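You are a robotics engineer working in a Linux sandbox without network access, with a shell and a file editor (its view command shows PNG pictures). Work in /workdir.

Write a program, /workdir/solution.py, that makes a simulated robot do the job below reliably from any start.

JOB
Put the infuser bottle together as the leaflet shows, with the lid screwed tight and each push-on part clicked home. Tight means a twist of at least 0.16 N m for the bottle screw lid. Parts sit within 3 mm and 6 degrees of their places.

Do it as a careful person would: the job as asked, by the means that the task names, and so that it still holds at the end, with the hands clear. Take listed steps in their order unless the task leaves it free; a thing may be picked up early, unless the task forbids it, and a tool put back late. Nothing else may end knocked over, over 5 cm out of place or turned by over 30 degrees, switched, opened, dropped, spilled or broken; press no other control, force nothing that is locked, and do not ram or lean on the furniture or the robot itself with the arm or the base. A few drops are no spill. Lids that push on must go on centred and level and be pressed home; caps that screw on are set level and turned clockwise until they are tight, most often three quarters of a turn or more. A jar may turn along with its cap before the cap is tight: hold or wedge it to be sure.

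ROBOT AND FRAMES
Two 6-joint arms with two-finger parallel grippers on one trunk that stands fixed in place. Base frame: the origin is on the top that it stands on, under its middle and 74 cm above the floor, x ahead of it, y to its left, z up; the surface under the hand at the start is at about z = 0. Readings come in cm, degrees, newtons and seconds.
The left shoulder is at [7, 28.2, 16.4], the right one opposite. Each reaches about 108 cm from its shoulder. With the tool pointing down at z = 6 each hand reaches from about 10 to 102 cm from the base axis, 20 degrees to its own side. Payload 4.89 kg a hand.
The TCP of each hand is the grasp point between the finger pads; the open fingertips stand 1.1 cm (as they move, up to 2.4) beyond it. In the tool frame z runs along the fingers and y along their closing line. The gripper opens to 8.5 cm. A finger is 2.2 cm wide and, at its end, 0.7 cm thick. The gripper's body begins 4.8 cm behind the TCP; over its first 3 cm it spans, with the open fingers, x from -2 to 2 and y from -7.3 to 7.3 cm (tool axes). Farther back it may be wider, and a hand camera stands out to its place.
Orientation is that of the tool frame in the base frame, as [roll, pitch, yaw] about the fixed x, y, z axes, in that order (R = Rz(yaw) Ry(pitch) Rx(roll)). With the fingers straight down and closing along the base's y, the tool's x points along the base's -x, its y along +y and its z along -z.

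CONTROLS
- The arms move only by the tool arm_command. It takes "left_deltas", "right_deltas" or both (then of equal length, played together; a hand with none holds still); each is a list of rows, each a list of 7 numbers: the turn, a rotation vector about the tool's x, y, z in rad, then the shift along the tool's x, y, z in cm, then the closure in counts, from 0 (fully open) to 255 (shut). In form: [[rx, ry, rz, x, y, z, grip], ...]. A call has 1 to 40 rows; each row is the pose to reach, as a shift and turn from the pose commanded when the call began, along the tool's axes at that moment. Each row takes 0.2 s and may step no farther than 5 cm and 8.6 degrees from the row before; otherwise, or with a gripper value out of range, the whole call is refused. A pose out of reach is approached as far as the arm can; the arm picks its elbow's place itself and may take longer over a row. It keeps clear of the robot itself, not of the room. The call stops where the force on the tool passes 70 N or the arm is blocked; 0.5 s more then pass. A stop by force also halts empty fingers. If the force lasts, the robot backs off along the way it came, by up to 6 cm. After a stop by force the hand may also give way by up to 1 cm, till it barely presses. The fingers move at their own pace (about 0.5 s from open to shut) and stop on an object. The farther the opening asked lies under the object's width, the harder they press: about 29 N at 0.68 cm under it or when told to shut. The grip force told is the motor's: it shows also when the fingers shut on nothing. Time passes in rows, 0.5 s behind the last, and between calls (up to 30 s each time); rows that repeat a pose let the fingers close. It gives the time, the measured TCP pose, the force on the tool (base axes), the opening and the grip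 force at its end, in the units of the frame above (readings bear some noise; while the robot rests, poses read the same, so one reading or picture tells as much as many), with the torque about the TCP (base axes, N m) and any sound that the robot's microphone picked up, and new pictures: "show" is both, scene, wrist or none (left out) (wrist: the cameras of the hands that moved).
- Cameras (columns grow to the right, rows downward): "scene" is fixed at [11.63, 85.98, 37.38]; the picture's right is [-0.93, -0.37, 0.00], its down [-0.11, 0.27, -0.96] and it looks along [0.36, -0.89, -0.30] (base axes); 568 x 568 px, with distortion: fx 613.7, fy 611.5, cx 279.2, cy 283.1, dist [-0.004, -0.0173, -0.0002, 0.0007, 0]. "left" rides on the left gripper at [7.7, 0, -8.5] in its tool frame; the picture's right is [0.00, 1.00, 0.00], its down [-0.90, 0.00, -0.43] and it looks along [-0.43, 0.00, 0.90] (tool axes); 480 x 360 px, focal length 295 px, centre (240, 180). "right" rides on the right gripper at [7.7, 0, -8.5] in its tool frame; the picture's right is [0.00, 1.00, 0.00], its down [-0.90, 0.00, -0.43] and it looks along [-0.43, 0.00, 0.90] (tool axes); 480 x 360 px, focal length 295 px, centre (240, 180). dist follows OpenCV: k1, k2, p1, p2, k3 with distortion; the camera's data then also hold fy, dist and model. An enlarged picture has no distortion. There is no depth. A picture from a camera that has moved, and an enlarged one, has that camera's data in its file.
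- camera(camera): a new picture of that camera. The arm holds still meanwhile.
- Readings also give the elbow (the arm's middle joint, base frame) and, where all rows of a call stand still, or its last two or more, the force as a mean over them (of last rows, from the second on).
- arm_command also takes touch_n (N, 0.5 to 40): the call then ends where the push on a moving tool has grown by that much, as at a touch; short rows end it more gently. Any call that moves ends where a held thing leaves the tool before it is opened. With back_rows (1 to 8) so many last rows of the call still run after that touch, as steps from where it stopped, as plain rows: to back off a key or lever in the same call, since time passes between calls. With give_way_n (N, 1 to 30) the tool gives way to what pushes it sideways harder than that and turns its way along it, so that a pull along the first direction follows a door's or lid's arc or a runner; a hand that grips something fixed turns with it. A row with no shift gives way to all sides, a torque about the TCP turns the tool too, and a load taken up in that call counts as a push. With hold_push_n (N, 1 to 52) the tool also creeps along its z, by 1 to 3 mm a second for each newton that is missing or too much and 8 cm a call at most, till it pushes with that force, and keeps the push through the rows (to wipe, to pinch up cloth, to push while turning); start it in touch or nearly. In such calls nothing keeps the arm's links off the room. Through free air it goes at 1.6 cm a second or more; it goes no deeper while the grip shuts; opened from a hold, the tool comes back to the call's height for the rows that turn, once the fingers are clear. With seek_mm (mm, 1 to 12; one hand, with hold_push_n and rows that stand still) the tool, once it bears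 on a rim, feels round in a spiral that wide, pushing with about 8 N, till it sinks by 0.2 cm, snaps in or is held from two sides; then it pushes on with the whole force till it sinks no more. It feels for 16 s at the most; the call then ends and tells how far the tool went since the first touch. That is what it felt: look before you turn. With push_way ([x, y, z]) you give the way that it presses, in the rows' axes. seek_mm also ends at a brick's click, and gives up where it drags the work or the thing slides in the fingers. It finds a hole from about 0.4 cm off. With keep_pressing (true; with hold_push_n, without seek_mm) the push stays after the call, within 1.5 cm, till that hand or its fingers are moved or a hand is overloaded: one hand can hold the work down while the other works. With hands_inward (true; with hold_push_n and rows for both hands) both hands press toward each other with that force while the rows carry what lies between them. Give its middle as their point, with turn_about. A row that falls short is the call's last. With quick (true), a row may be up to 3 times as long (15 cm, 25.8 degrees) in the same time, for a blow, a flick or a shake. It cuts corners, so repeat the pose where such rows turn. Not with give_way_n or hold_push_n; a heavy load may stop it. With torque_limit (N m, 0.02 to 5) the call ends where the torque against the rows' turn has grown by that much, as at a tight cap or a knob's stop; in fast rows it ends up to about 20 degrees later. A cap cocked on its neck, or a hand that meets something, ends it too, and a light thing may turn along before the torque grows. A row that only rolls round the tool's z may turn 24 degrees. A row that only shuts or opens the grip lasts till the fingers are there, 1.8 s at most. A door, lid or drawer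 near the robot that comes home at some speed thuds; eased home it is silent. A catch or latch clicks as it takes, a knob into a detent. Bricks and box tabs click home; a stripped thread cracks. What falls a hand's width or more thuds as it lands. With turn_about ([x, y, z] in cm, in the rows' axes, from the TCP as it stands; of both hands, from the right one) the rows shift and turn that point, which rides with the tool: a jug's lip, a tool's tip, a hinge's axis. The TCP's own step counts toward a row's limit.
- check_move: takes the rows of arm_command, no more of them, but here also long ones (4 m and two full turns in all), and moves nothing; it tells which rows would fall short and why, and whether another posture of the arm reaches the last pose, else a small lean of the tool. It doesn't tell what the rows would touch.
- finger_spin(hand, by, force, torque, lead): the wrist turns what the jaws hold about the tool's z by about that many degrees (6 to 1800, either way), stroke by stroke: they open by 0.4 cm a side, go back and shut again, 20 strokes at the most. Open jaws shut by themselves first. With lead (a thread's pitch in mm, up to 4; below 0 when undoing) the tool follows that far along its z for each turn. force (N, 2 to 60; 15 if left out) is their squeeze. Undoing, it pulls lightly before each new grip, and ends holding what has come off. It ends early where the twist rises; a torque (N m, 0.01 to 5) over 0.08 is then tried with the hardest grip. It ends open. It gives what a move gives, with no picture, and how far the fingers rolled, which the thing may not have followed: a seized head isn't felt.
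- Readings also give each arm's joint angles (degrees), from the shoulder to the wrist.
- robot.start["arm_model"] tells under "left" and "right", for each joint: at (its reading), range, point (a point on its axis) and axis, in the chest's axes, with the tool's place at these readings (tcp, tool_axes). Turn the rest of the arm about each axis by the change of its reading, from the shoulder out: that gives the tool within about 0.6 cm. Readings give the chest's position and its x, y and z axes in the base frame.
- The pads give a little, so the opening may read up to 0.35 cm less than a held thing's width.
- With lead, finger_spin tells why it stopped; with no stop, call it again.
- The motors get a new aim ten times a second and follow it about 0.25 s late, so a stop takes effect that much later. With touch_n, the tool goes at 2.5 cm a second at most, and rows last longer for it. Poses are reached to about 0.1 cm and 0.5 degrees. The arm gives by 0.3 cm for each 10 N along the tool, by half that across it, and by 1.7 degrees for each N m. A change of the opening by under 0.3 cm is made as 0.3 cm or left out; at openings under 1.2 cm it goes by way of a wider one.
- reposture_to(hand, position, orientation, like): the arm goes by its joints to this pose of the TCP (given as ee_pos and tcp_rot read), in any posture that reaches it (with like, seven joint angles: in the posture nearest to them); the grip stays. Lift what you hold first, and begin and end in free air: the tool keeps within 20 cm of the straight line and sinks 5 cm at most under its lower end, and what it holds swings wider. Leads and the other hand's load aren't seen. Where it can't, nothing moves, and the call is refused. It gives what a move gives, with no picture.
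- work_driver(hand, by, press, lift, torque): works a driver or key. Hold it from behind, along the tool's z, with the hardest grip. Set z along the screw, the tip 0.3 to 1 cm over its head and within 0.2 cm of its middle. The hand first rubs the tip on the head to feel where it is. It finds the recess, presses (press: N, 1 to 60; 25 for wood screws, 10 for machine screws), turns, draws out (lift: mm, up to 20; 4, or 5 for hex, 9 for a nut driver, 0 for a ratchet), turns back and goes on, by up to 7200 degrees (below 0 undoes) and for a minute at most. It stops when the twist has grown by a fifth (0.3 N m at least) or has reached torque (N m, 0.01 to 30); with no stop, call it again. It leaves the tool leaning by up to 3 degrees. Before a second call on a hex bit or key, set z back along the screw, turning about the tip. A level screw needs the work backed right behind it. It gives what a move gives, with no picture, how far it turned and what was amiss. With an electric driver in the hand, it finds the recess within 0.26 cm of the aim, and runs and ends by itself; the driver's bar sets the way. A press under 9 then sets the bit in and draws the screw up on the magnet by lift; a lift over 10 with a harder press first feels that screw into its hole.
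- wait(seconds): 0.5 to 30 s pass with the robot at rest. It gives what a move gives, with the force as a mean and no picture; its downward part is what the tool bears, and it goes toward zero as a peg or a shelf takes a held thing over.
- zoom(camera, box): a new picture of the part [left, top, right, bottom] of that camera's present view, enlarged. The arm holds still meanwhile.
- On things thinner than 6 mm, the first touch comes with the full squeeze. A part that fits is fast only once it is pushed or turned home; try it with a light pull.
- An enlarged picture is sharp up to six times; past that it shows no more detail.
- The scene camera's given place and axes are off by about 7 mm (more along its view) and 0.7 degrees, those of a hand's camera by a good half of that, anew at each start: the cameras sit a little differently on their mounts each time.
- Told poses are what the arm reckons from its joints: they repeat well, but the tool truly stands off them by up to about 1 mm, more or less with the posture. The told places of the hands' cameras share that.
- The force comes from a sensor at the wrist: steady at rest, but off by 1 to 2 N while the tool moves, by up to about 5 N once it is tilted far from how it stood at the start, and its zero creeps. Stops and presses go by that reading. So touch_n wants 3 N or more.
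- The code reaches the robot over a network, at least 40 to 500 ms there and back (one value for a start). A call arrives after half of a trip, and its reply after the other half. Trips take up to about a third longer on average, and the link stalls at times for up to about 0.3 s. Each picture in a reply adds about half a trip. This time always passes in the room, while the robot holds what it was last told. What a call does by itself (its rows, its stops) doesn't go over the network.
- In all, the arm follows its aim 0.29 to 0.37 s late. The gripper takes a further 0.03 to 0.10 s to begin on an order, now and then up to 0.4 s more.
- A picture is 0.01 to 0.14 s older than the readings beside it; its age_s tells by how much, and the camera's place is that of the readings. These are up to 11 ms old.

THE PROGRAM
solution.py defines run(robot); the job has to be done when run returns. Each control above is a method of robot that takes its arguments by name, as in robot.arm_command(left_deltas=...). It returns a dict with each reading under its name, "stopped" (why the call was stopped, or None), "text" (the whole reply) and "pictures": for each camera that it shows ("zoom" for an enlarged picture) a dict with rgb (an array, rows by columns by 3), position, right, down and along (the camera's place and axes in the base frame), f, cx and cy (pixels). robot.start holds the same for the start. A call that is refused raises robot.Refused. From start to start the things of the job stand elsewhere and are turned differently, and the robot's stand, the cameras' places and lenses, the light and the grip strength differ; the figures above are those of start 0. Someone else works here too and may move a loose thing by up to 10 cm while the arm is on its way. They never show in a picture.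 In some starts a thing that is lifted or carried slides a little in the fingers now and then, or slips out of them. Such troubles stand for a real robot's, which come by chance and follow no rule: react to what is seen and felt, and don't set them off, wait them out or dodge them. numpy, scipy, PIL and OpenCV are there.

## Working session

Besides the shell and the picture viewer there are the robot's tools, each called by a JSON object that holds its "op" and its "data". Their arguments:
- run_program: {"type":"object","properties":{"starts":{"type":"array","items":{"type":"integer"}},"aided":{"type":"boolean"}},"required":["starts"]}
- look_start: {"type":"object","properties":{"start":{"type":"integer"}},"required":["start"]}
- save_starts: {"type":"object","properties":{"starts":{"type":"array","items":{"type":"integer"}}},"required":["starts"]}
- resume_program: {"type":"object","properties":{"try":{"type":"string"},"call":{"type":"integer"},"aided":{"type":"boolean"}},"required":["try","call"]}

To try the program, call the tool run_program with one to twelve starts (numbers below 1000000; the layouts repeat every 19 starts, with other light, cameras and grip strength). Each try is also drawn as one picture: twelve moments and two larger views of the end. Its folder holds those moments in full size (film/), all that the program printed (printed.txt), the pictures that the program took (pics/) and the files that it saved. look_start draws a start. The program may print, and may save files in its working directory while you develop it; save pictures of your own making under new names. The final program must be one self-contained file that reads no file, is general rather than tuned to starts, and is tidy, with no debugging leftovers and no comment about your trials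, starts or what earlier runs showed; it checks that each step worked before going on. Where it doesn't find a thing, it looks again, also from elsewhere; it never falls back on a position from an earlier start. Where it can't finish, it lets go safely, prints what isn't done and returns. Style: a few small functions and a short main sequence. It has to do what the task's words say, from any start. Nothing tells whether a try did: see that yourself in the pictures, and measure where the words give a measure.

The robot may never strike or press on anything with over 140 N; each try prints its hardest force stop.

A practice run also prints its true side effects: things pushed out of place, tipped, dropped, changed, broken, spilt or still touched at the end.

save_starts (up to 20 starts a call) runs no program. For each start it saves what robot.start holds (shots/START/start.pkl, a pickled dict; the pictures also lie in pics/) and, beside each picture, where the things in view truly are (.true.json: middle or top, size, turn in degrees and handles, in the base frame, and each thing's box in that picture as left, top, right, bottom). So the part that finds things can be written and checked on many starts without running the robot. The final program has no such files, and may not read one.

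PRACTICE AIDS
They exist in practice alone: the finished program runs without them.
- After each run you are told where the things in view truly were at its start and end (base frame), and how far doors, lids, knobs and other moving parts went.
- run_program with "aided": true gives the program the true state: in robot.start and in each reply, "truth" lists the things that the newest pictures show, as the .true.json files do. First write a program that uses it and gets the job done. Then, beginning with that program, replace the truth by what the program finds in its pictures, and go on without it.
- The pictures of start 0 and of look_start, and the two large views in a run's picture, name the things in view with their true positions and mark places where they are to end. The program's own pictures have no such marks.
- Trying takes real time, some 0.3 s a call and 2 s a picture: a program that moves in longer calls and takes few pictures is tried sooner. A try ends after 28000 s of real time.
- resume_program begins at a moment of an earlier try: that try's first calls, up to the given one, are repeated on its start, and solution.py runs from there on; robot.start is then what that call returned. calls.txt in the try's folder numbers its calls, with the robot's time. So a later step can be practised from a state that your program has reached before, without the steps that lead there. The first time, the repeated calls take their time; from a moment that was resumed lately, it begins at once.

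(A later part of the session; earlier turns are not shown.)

View /workdir/tmp/m0.png

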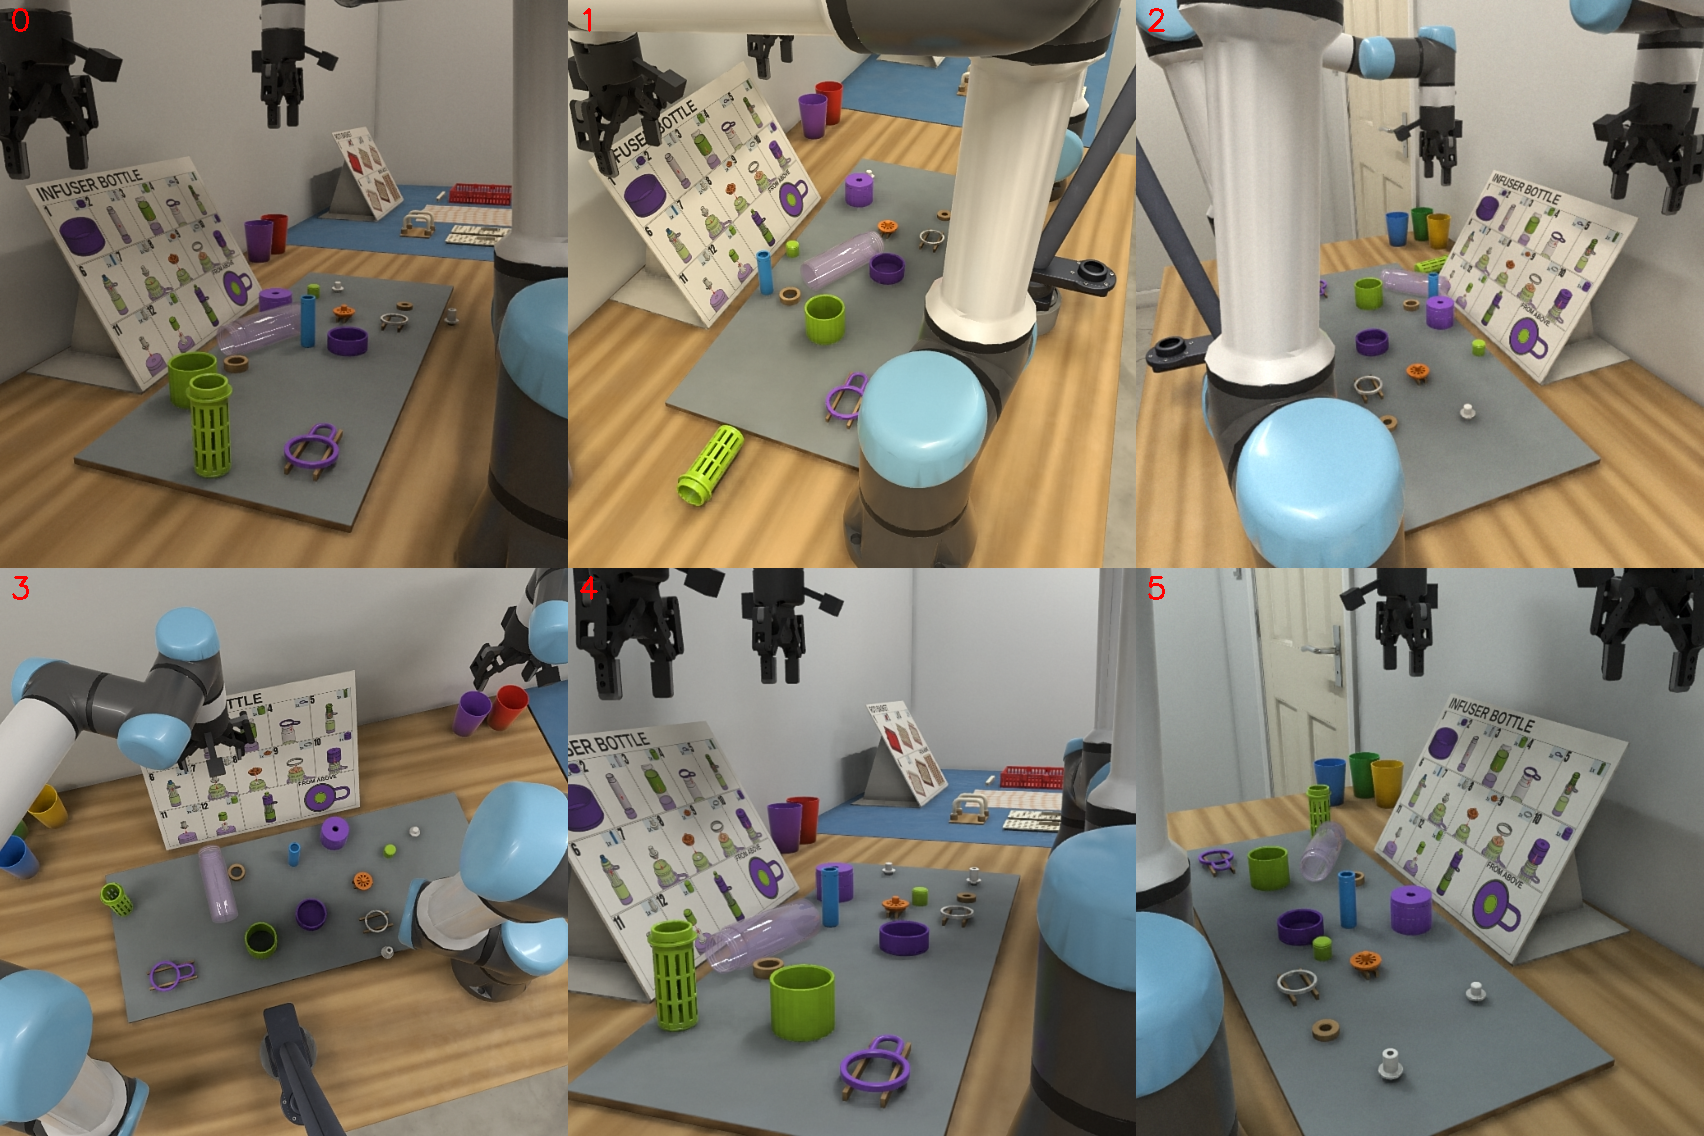

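View /workdir/tmp/m6.png

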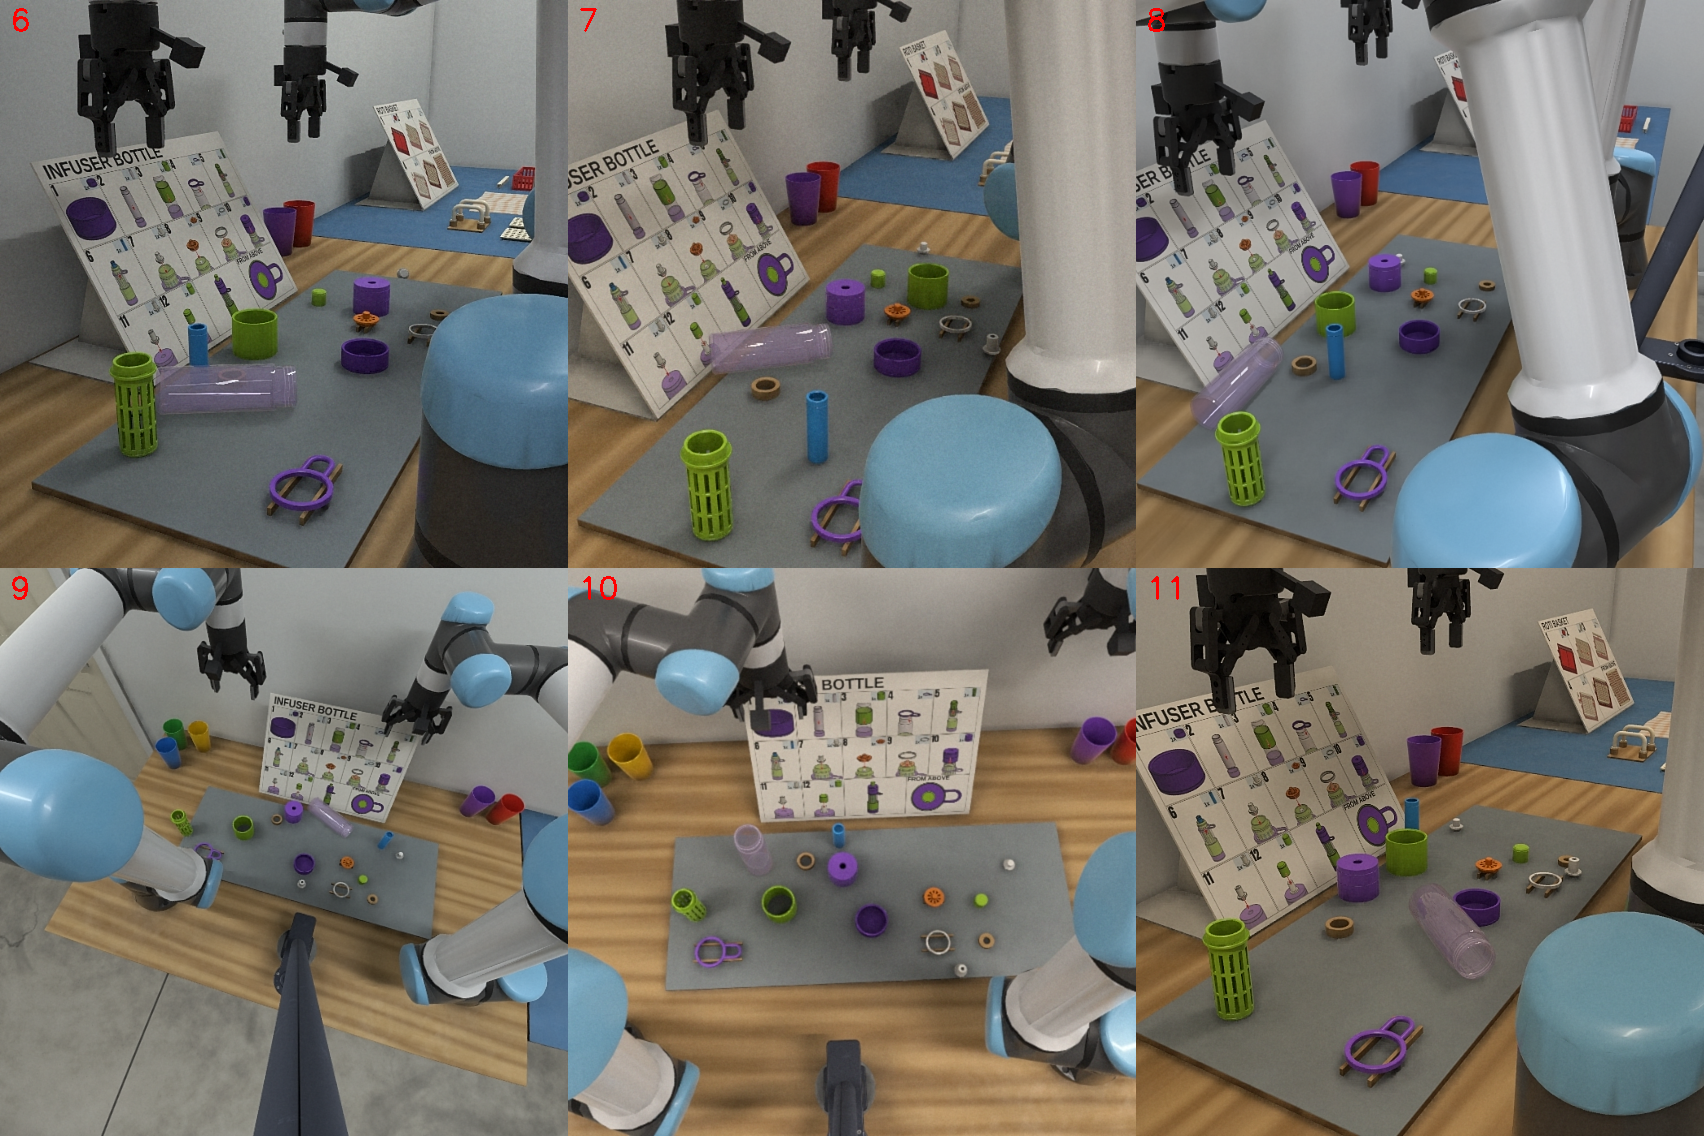

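View /workdir/tmp/m12.png

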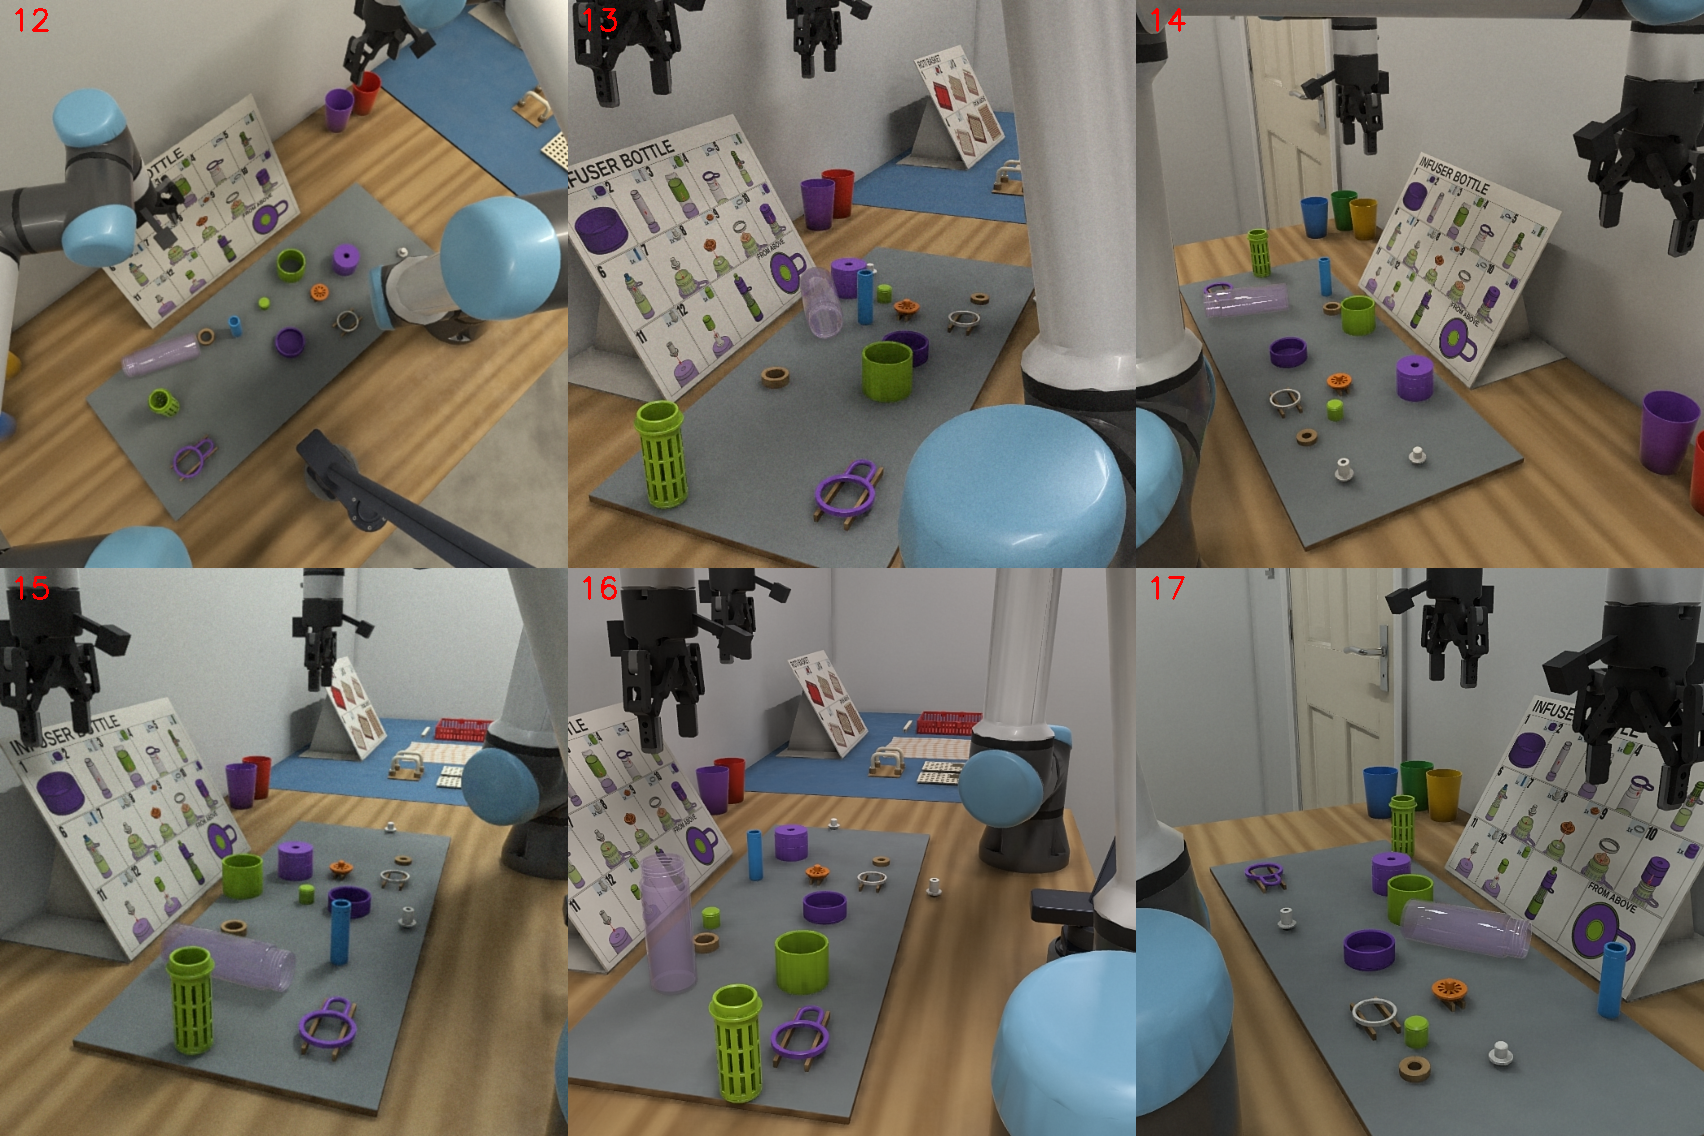

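```bash
cd /workdir; mkdir -p dev; cat > dev/lib0.py <<'EOF'
import numpy as np, cv2, pickle
from scipy.spatial.transform import Rotation as Rot

def down(yaw=0.0, lean=0.0):
    """Tool orientation: fingers down, leaning ahead by lean, turned by yaw."""
    return (Rot.from_euler('z', yaw, degrees=True) * Rot.from_euler('y', 180 - lean, degrees=True)).as_matrix()

class Hand:
    def __init__(s, robot, side):
        s.robot, s.side = robot, side
        s.grip = 0
        s.take(robot.start)
        s.p, s.R = s.pos.copy(), s.rot.copy()
    def take(s, r):
        s.last = r
        s.pos = np.array(r[s.side + '_ee_pos'], float)
        s.rot = Rot.from_euler('xyz', r[s.side + '_tcp_rot'], degrees=True).as_matrix()
        s.force = np.array(r[s.side + '_wrist_force'], float)
        s.width = r[s.side + '_width']
        s.joints = r[s.side + '_joint angles']
    def rows(s, p, R, grip, step, turn):
        d = s.R.T @ (p - s.p)
        rv = Rot.from_matrix(s.R.T @ R).as_rotvec()
        n = int(max(1, np.ceil(np.linalg.norm(d) / step), np.ceil(np.degrees(np.linalg.norm(rv)) / turn)))
        return [[*(rv * k / n), *(d * k / n), grip] for k in range(1, n + 1)]
    def move(s, p=None, R=None, grip=None, step=4.0, turn=8.0, hold=0, **kw):
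        p = s.p if p is None else np.array(p, float)
        R = s.R if R is None else R
        if grip is not None: s.grip = grip
        while True:
            rows = s.rows(p, R, s.grip, step, turn)
            rows += [rows[-1]] * hold
            part = [[float(v) for v in r] for r in rows[:40]]
            r = s.robot.arm_command(**{s.side + '_deltas': part}, **kw)
            s.take(r)
            if r['stopped']:
                print('STOP', s.side, r['stopped'])
                s.p, s.R = s.pos.copy(), s.rot.copy()
                return r
            s.p, s.R = s.p + s.R @ part[-1][3:6], s.R @ Rot.from_rotvec(part[-1][:3]).as_matrix()
            if len(rows) <= 40:
                return r
    def cam(s):
        return s.robot.camera(camera=s.side)['pictures'][s.side]
    def zoom(s, box):
        return s.robot.zoom(camera=s.side, box=[int(v) for v in box])['pictures']['zoom']

def proj(pic, P):
    d = np.asarray(P, float) - pic['position']
    z = d @ pic['along']
    return np.stack([pic['cx'] + pic['f'] * (d @ pic['right']) / z, pic['cy'] + pic['f'] * (d @ pic['down']) / z], -1)

def keep(name, pic):
    pickle.dump(pic, open(name + '.pkl', 'wb'))
EOF
cat dev/lib0.py > solution.py; cat >> solution.py <<'EOF'
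def run(robot):
    L, R = Hand(robot,'left'), Hand(robot,'right')
    R.move([40,-35,33])
    L.move([45,32,33])
    for j,(y,z) in enumerate([(15,22),(-4,22)]):
        r=L.move([53,y,z+3], down(0,35))
        print(r['text'])
        r=L.move(show='wrist')
        print({k:v for k,v in r.items() if k not in('pictures','text')})
        for box in ([60,0,240,135],[240,0,420,135],[60,110,240,245],[240,110,420,245],[150,220,330,355]):
            p=L.zoom(box); print({k:(v if k!='rgb' else v.shape) for k,v in p.items()})
EOF
```

```text
(no output)
```

{"op": "run_program", "data": {"starts": [0], "aided": true}}

```text
start 0: the program ran to its end; ended at 11 s after 16 calls; force stops 0; side effects: none; picture: runs/003_start0/film.png
truly, at the start (base frame, cm): grip sleeve middle [47.1, 25.8, 3.4], turned -168.0 degrees; carry loop middle [29.0, 32.2, 2.0], turned -90.0 degrees; infuser basket middle [37.8, 38.6, 5.8], turned -131.0 degrees; ice stick middle [39.4, 4.9, 4.8], turned 3.0 degrees; seal ring middle [29.0, -8.0, 2.0], turned -90.0 degrees; bottle body middle [45.5, 6.8, 3.5], turned 65.0 degrees; ice stick stopper middle [42.8, -22.3, 1.9], turned -136.0 degrees; strainer middle [37.5, -8.0, 2.6], turned -90.0 degrees; bottle screw lid middle [48.2, -4.0, 3.3], turned -3.0 degrees; drinking spout middle [20.6, -13.9, 1.4], turned 101.0 degrees; spout cap middle [46.1, -17.6, 2.1], turned 38.0 degrees; yellow stock tumbler middle [68.5, 50.5, 4.5], turned 90.0 degrees; bottle leaflet middle [64.4, 5.2, 13.3], turned -89.0 degrees; blue stock tumbler middle [58.5, 57.5, 4.5], turned 90.0 degrees; green stock tumbler middle [67.0, 59.0, 4.5], turned 90.0 degrees; purple stock tumbler middle [68.0, -42.5, 4.5], turned 90.0 degrees
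truly, at the end (base frame, cm): grip sleeve middle [47.1, 25.8, 3.4], turned -168.0 degrees; carry loop middle [29.0, 32.2, 2.0], turned -90.0 degrees; infuser basket middle [37.8, 38.6, 5.8], turned -131.0 degrees; ice stick middle [39.4, 4.9, 4.8], turned 3.0 degrees; seal ring middle [29.0, -8.0, 2.0], turned -90.0 degrees; bottle body middle [45.5, 6.8, 3.5], turned 65.0 degrees; ice stick stopper middle [42.8, -22.3, 1.9], turned -136.0 degrees; strainer middle [37.5, -8.0, 2.6], turned -90.0 degrees; bottle screw lid middle [48.2, -4.0, 3.3], turned -3.0 degrees; drinking spout middle [20.6, -13.9, 1.4], turned 101.0 degrees; spout cap middle [46.1, -17.6, 2.1], turned 38.0 degrees; bottle leaflet middle [64.4, 5.2, 13.3], turned -89.0 degrees; bottle work board middle [37.5, 4.0, 1.1], turned -90.0 degrees; bottle boot middle [33.5, 4.0, 2.1], turned -90.0 degrees; purple stock tumbler middle [68.0, -42.5, 4.5], turned 90.0 degrees; red stock tumbler middle [67.5, -51.0, 4.5], turned 90.0 degrees
'strainer', 'centre': [37.5, -8.0, 2.6], 'size': [3.7, 3.7, 1.7], 'yaw': -90.0, 'tilt': 0, 'foot_top_z': [1.7, 3.4]}, {'name': 'bottle screw lid', 'centre': [48.2, -4.0, 3.3], 'size': [5.6, 5.6, 4.7], 'yaw': -3.0, 'tilt': 0, 'foot_top_z': [0.9, 5.6]}, {'name': 'drinking spout', 'centre': [20.6, -13.9, 1.4], 'size': [2.3, 2.3, 2.7], 'yaw': 101.0, 'tilt': 0, 'foot_top_z': [0.0, 2.7]}, {'name': 'spout cap', 'centre': [46.1, -17.6, 2.1], 'size': [2.3, 2.3, 2.3], 'yaw': 38.0, 'tilt': 0, 'foot_top_z': [0.9, 3.2]}, {'name': 'bottle leaflet', 'centre': [64.4, 5.2, 13.3], 'size': [42.0, 19.3, 26.5], 'yaw': -89.0, 'tilt': 0, 'foot_top_z': [0.0, 26.5]}, {'name': 'bottle work board', 'centre': [37.5, 4.0, 1.1], 'size': [76.0, 30.0, 2.1], 'yaw': -90.0, 'tilt': 0, 'foot_top_z': [0.0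, 2.1]}, {'name': 'bottle boot', 'centre': [33.5, 4.0, 2.1], 'size': [6.0, 6.0, 2.4], 'yaw': -90.0, 'tilt': 0, 'foot_top_z': [0.9, 3.3]}, {'name': 'purple stock tumbler', 'centre': [68.0, -42.5, 4.5], 'size': [6.8, 6.8, 9.0], 'yaw': 90.0, 'tilt': 0, 'foot_top_z': [0.0, 9.0]}, {'name': 'red stock tumbler', 'centre': [67.5, -51.0, 4.5], 'size': [6.8, 6.8, 9.0], 'yaw': 90.0, 'tilt': 0, 'foot_top_z': [0.0, 9.0]}]}
{'position': array([42.03, -4.17, 27.53]), 'right': array([-1.0e-04,  1.0e+00, -1.3e-03]), 'down': array([0.4926, 0.0012, 0.8702]), 'along': array([ 8.702e-01, -5.000e-04, -4.926e-01]), 'f': 787.8, 'cx': 480.0, 'cy': 480.0, 'age_s': 0.022, 'rgb': (360, 480, 3)}
{'position': array([42.03, -4.17, 27.53]), 'right': array([-2.0e-04,  1.0e+00, -1.3e-03]), 'down': array([0.4926, 0.0012, 0.8703]), 'along': array([ 8.703e-01, -4.000e-04, -4.926e-01]), 'f': 787.8, 'cx': 0.0, 'cy': 480.0, 'age_s': 0.046, 'rgb': (360, 480, 3)}
{'position': array([42.03, -4.17, 27.53]), 'right': array([-2.0e-04,  1.0e+00, -1.2e-03]), 'down': array([0.4926, 0.0012, 0.8702]), 'along': array([ 8.702e-01, -4.000e-04, -4.926e-01]), 'f': 787.8, 'cx': 480.0, 'cy': 186.7, 'age_s': 0.014, 'rgb': (360, 480, 3)}
{'position': array([42.03, -4.17, 27.53]), 'right': array([-2.0e-04,  1.0e+00, -1.2e-03]), 'down': array([0.4926, 0.0012, 0.8702]), 'along': array([ 8.702e-01, -4.000e-04, -4.926e-01]), 'f': 787.8, 'cx': 0.0, 'cy': 186.7, 'age_s': 0.015, 'rgb': (360, 480, 3)}
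{'position': array([42.03, -4.17, 27.53]), 'right': array([-1.0e-04,  1.0e+00, -1.3e-03]), 'down': array([0.4926, 0.0012, 0.8702]), 'along': array([ 8.702e-01, -4.000e-04, -4.926e-01]), 'f': 787.8, 'cx': 240.0, 'cy': -106.7, 'age_s': 0.029, 'rgb': (360, 480, 3)}
```

```bash
cd /workdir; ls -R runs/003_start0; cat runs/003_start0/calls.txt; head -c 2500 runs/003_start0/printed.txt; cat > dev/mont.py <<'EOF'
import sys,cv2,numpy as np
# usage: mont.py out cols scale [flip] files...
out,cols,sc=sys.argv[1],int(sys.argv[2]),float(sys.argv[3])
fs=sys.argv[4:]
flip=False
if fs[0]=='flip': flip=True; fs=fs[1:]
ims=[]
for f in fs:
    im=cv2.imread(f)
    if flip: im=im[::-1,::-1].copy()
    im=cv2.resize(im,None,fx=sc,fy=sc,interpolation=cv2.INTER_CUBIC if sc>1 else cv2.INTER_AREA)
    cv2.putText(im,f.split('/')[-1][:-4],(4,14),0,0.45,(0,0,255),1)
    ims.append(im)
H=max(i.shape[0] for i in ims);W=max(i.shape[1] for i in ims)
ims=[np.pad(i,((0,H-i.shape[0]),(0,W-i.shape[1]),(0,0))) for i in ims]
while len(ims)%cols: ims.append(ims[0]*0)
cv2.imwrite(out,np.vstack([np.hstack(ims[k:k+cols]) for k in range(0,len(ims),cols)]))
EOF
python3 dev/mont.py tmp/a.png 3 1.2 flip $(ls runs/003_start0/pics/*.png | tail -12)
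```

```text
runs/003_start0:
calls.txt
film
film.png
pics
printed.txt
solution.py

runs/003_start0/film:
00_0s.png
01_0s.png
02_5s.png
03_5s.png
04_5s.png
05_5s.png
06_11s.png
07_11s.png
08_11s.png
09_11s.png
10_11s.png
11_11s.png

runs/003_start0/pics:
000_left.json
000_left.png
000_right.json
000_right.png
000_scene.json
000_scene.png
005_left.json
005_left.png
006_zoom.json
006_zoom.png
007_zoom.json
007_zoom.png
008_zoom.json
008_zoom.png
009_zoom.json
009_zoom.png
010_zoom.json
010_zoom.png
012_left.json
012_left.png
013_zoom.json
013_zoom.png
015_zoom.json
015_zoom.png
016_zoom.json
016_zoom.png
017_zoom.json
017_zoom.png
018_zoom.json
018_zoom.png
1 1.8 s arm_command
2 3.4 s arm_command
3 5.4 s arm_command
4 6.5 s arm_command
5 6.7 s zoom
6 6.8 s zoom
7 7.0 s zoom
8 7.2 s zoom
9 7.4 s zoom
10 9.3 s arm_command
11 10.3 s arm_command
12 10.6 s zoom
13 10.7 s zoom
14 10.9 s zoom
15 11.1 s zoom
16 11.3 s zoom
clock: 5.4
left_ee_pos: [52.99, 14.99, 25.04]
left_tcp_rot: [179.9, 35.0, -179.9]
left_wrist_force: [-2.0, 1.5, 0.1]
left_moment: [-0.18, -0.19, -0.15]
left_width: 8.51
left_grip_force: 0.0
left_joint angles: [21.0, -2.4, 0.0, 122.2, 152.8, 102.0, 17.6]
left_elbow: [4.1, 42.0, 58.92]
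right_ee_pos: [39.99, -34.93, 33.02]
right_tcp_rot: [180.0, 0.0, 180.0]
right_wrist_force: [0.6, 0.1, -0.5]
right_moment: [0.01, 0.08, 0.01]
right_width: 8.51
right_grip_force: 0.1
right_joint angles: [-11.0, -23.8, 0.0, 110.9, 87.2, 90.0, -11.0]
right_elbow: [-10.68, -38.01, 55.31]
left joints allow a turn about the tool's z of: [190.0, -150.0]
chest position: [0.01, 0.0, 16.41]
chest axes: [[1.0, 0.0, 0.0], [0.0, 1.0, 0.0], [0.0, 0.0, 1.0]]
{'stopped': None, 'clock': 6.5, 'left_ee_pos': [52.99, 14.97, 24.99], 'left_tcp_rot': [-179.9, 35.1, -179.9], 'left_wrist_force': [-2.2, 1.6, -0.2], 'left_mean force': [-2.11, 1.45, -0.15], 'left_moment': [-0.19, -0.22, -0.15], 'left_width': 8.51, 'left_grip_force': 0.1, 'left_joint angles': [21.0, -2.4, 0.0, 122.3, 153.2, 101.9, 17.5], 'left_elbow': [4.1, 42.0, 58.92], 'right_ee_pos': [39.98, -34.94, 33.02], 'right_tcp_rot': [180.0, 0.0, 180.0], 'right_wrist_force': [0.6, -0.1, -0.2], 'right_mean force': [0.46, 0.22, -0.29], 'right_moment': [0.03, 0.08, 0.01], 'right_width': 8.51, 'right_grip_force': 0.0, 'right_joint angles': [-11.0, -23.8, 0.0, 110.9, 87.2, 90.0, -11.0], 'right_elbow': [-10.68, -38.01, 55.31], "left joints allow a turn about the tool's z of": [190.0, -150.0], 'chest position': [0.01, 0.0, 16.41], 'chest axes': [[1.0, 0.0, 0.0], [0.0, 1.0, 0.0], [0.0, 0.0, 1.0]], 'truth': [{'name': 'grip sleeve', 'centre': [47.1, 25.8, 3.4], 'size': [6.0, 6.0, 5.0], 'yaw': -168.0, 'tilt': 0, 'foot_top_z': [0.9, 5.9]}, {'name': 'carry loop', 'centre': [29.0, 32.2, 2.0], 'size': [8.6, 5.6, 0.8], 'yaw': -90.0, 'tilt': 0, 'foot_top_z': [1.6, 2.4]}, {'name': 'infuser basket', 'centre': [37.8, 38.6, 5.8], 'size': [4.4, 4.4, 9.7], 'yaw': -131.0, 'tilt': 0, 'foot_top_z': [0.9, 10.6]}, {'name': 'ice stick', 'centre': [39.4, 4.9, 4.8], 'size':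 [2.2, 2.2, 7.7], 'yaw': 3.0, 'tilt': 0, 'foot_top_z': [0.9, 8.6]}, {'name': 'seal ring', 'centre': [29.0, -8.0, 2.0], 'size': [4.4, 4.4, 0.5], 'yaw': -90.0, 'tilt': 0, 'foot_top_z': [1.7, 2.2]}, {'name': 'bottle body', 'centre': [45.5, 6.8, 3.5], 'size': [5.2, 5.2, 15.0], 'yaw': 65.0, 'tilt': 90, 'foot_top_z': [0.9, 6.1]}, {'name': 'ice stick stopper', 'centre': [42.8, -22.3, 1.9], 'size': [2.2, 2.2, 2.0], 
```

View /workdir/tmp/a.png

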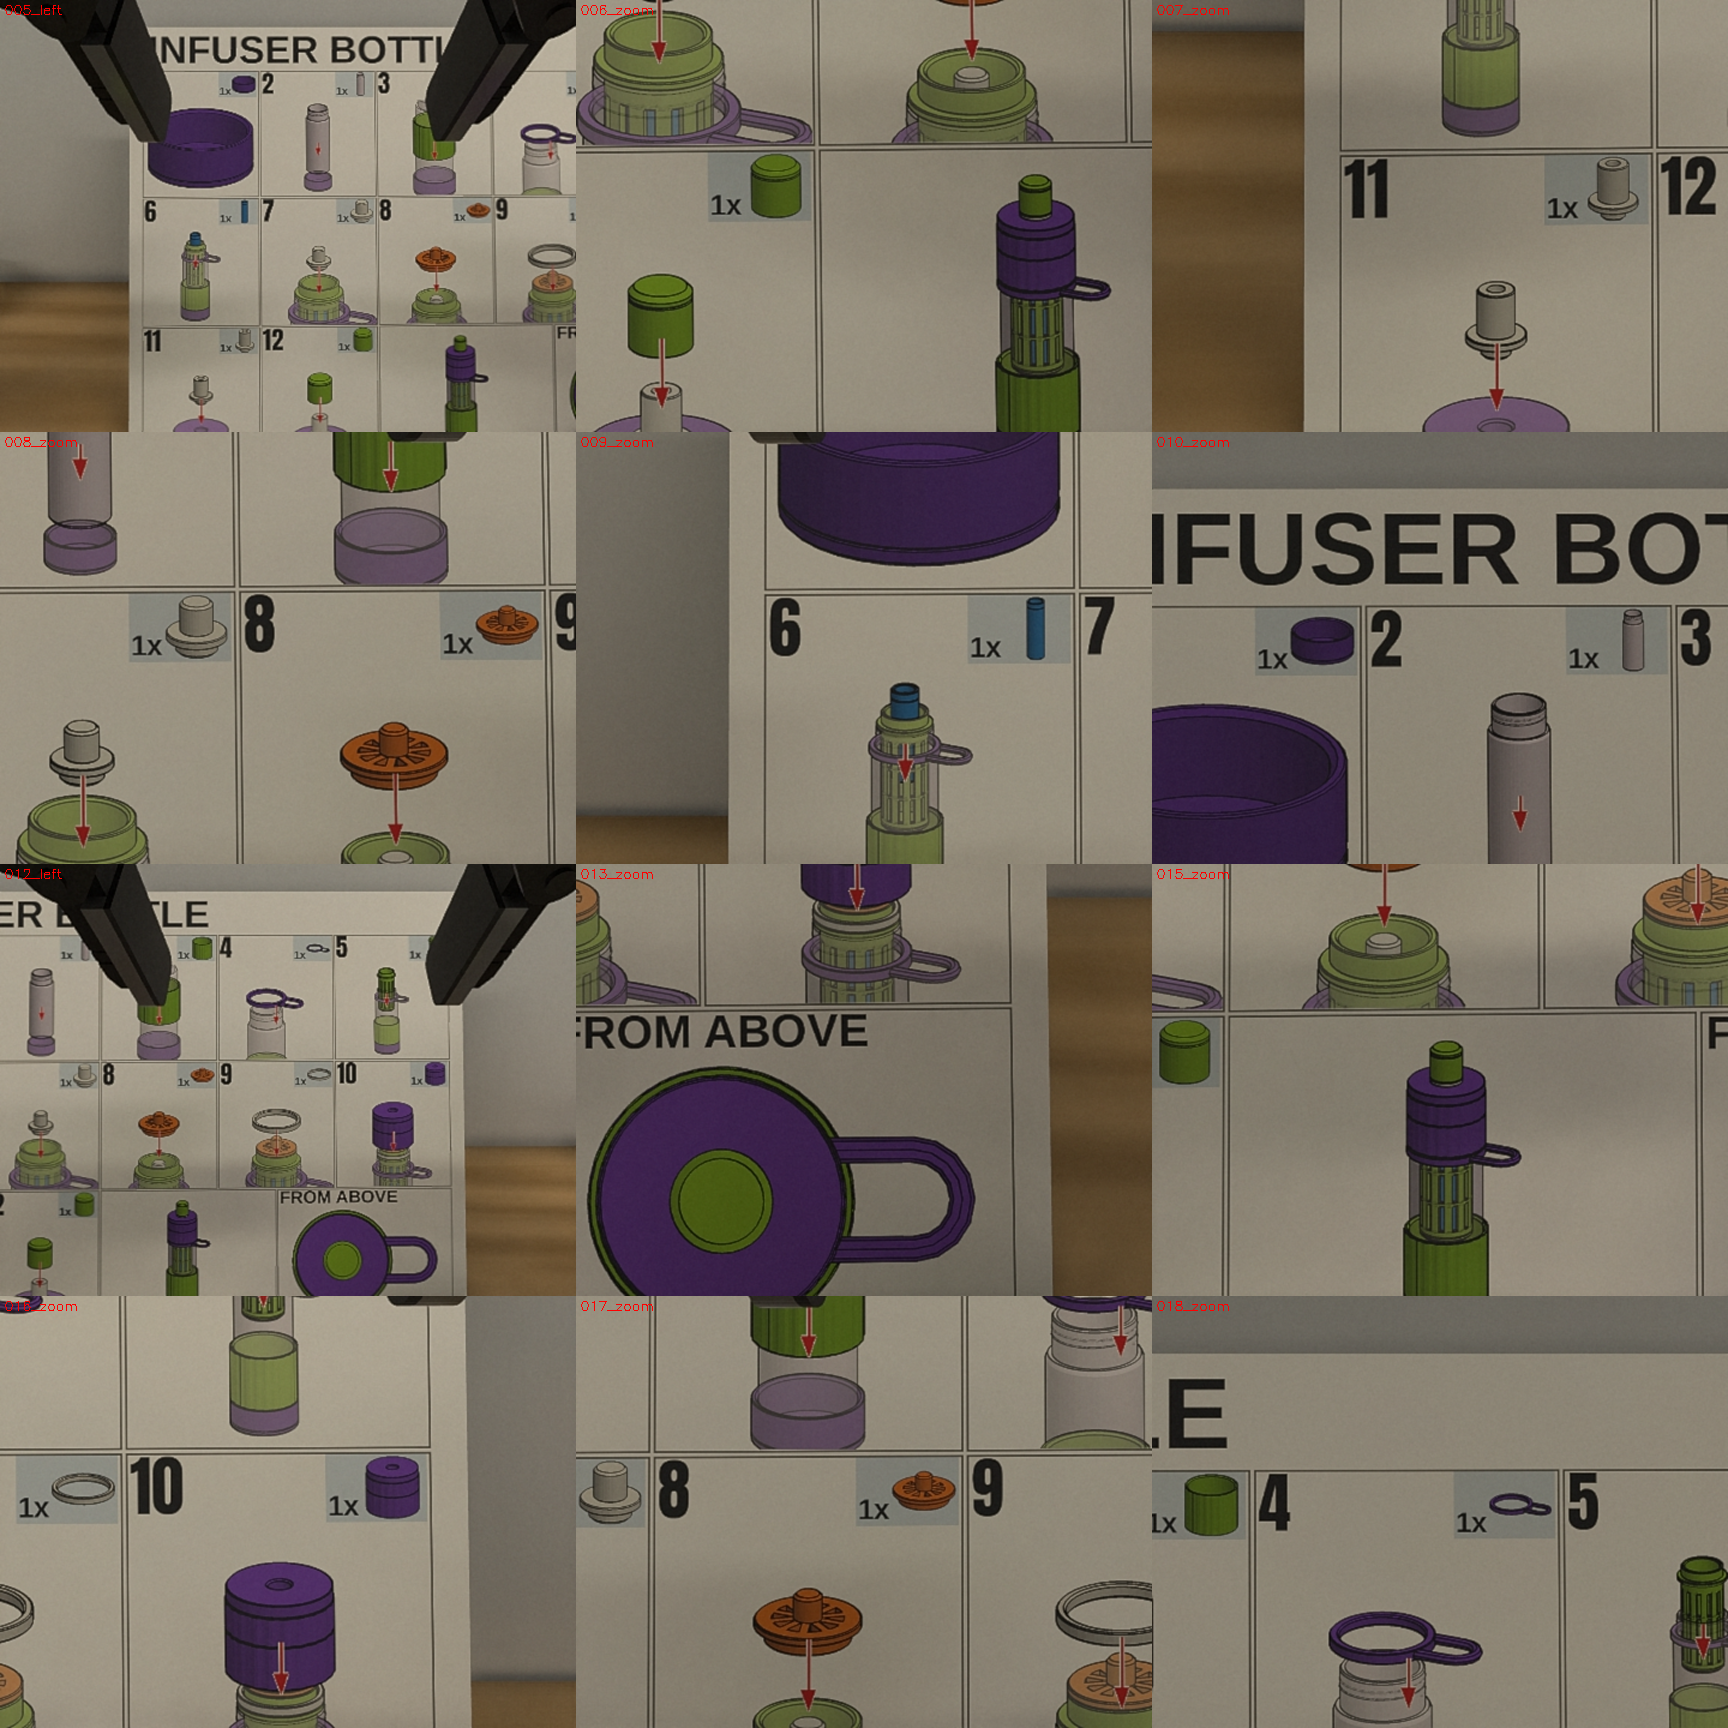

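```bash
cd /workdir; cat dev/lib0.py > solution.py; cat >> solution.py <<'EOF'
import json
def run(robot):
    L, R = Hand(robot,'left'), Hand(robot,'right')
    T={t['name']:t for t in robot.start['truth'] if 'tumbler' not in t['name'] and 'leaflet' not in t['name'] and 'board' not in t['name']}
    sc=robot.start['pictures']['scene']
    for n,t in T.items():
        c=np.array(t['centre']); u=proj(sc,c); d=(c-sc['position'])@sc['along']
        h=max(568/12, sc['f']*max(t['size'])*0.7/d)
        p=robot.zoom(camera='scene',box=[int(v) for v in (max(0,u[0]-h),max(0,u[1]-h),min(568,u[0]+h),min(568,u[1]+h))])['pictures']['zoom']
        keep('side_'+n.replace(' ','_'),p)
    R.move([40,-45,33]); L.move([40,45,33])
    for n,t in T.items():
        c=np.array(t['centre'])
        H=L if c[1]>0 else R
        for tag,cam,lean in (('top',c+[0,0,24],-10),('obl',c+[-16,0,17],15)):
            Rm=down(0,lean)
            H.move(cam-Rm@[7.7,0,-8.5],Rm)
            p=H.cam(); u=proj(p,c); d=(c-p['position'])@p['along']
            h=max(30,p['f']*max(t['size'])*0.65/d)
            x0=np.clip(u[0]-h*4/3,0,480-h*8/3); y0=np.clip(u[1]-h,0,360-2*h)
            keep(tag+'_'+n.replace(' ','_'),H.zoom([x0,y0,x0+h*8/3,y0+2*h]))
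        H.move([40,45 if H is L else -45,30],down())
EOF
```

```text
(no output)
```

{"op": "run_program", "data": {"starts": [4], "aided": true}}

```text
start 4: the program ran to its end; ended at 112 s after 98 calls; force stops 0; side effects: none; picture: runs/004_start4/film.png
truly, at the start (base frame, cm): grip sleeve middle [32.9, 26.5, 3.4], turned -81.0 degrees; carry loop middle [24.0, 32.2, 2.0], turned -90.0 degrees; infuser basket middle [44.4, 29.4, 5.8], turned 116.0 degrees; ice stick middle [39.6, -1.1, 4.8], turned -165.0 degrees; seal ring middle [24.0, -8.0, 2.0], turned -90.0 degrees; bottle body middle [43.4, 11.2, 3.5], turned -18.0 degrees; ice stick stopper middle [38.5, -27.9, 1.9], turned -142.0 degrees; strainer middle [32.5, -8.0, 2.6], turned -90.0 degrees; bottle screw lid middle [43.0, -13.0, 3.3], turned 165.0 degrees; drinking spout middle [24.1, -25.4, 2.3], turned -156.0 degrees; spout cap middle [30.2, -13.4, 2.1], turned 147.0 degrees; bottle leaflet middle [59.8, 4.0, 13.3], turned -90.0 degrees; purple stock tumbler middle [63.0, -42.5, 4.5], turned 90.0 degrees; bottle work board middle [32.5, 4.0, 1.1], turned -90.0 degrees; bottle boot middle [28.5, 4.0, 2.1], turned -90.0 degrees; yellow stock tumbler middle [63.5, 50.5, 4.5], turned 90.0 degrees
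truly, at the end (base frame, cm): grip sleeve middle [32.9, 26.5, 3.4], turned -81.0 degrees; carry loop middle [24.0, 32.2, 2.0], turned -90.0 degrees; infuser basket middle [44.4, 29.4, 5.8], turned 116.0 degrees; ice stick middle [39.6, -1.1, 4.8], turned -165.0 degrees; seal ring middle [24.0, -8.0, 2.0], turned -90.0 degrees; bottle body middle [43.4, 11.2, 3.5], turned -18.0 degrees; ice stick stopper middle [38.5, -27.9, 1.9], turned -142.0 degrees; strainer middle [32.5, -8.0, 2.6], turned -90.0 degrees; bottle screw lid middle [43.0, -13.0, 3.3], turned 165.0 degrees; spout cap middle [30.2, -13.4, 2.1], turned 147.0 degrees; purple stock tumbler middle [63.0, -42.5, 4.5], turned 90.0 degrees; red stock tumbler middle [62.5, -51.0, 4.5], turned 90.0 degrees
STOP left stopped in row 6 (left hand): the arm was blocked (hand on something outside); the commanded pose is now the measured one
```

```bash
cd /workdir; ls runs/004_start4; cat > dev/grid.py <<'EOF'
import pickle,sys,cv2,numpy as np,glob
tag=sys.argv[1]
for f in sorted(glob.glob(f'runs/004_start4/{tag}_*.pkl')):
    p=pickle.load(open(f,'rb'))
    im=p['rgb'][:,:,::-1]
    if tag!='side': im=im[::-1,::-1]
    cv2.imwrite('tmp/'+f.split('/')[-1][:-4]+'.png',im)
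EOF
for t in side top obl; do python3 dev/grid.py $t; done; python3 dev/mont.py tmp/a.png 4 0.8 tmp/side_*.png;  python3 dev/mont.py tmp/b.png 4 0.9 tmp/top_*.png; python3 dev/mont.py tmp/c.png 4 0.9 tmp/obl_*.png
```

```text
calls.txt
film
film.png
obl_bottle_body.pkl
obl_bottle_boot.pkl
obl_bottle_screw_lid.pkl
obl_carry_loop.pkl
obl_drinking_spout.pkl
obl_grip_sleeve.pkl
obl_ice_stick.pkl
obl_ice_stick_stopper.pkl
obl_infuser_basket.pkl
obl_seal_ring.pkl
obl_spout_cap.pkl
obl_strainer.pkl
pics
printed.txt
side_bottle_body.pkl
side_bottle_boot.pkl
side_bottle_screw_lid.pkl
side_carry_loop.pkl
side_drinking_spout.pkl
side_grip_sleeve.pkl
side_ice_stick.pkl
side_ice_stick_stopper.pkl
side_infuser_basket.pkl
side_seal_ring.pkl
side_spout_cap.pkl
side_strainer.pkl
solution.py
top_bottle_body.pkl
top_bottle_boot.pkl
top_bottle_screw_lid.pkl
top_carry_loop.pkl
top_drinking_spout.pkl
top_grip_sleeve.pkl
top_ice_stick.pkl
top_ice_stick_stopper.pkl
top_infuser_basket.pkl
top_seal_ring.pkl
top_spout_cap.pkl
top_strainer.pkl
```

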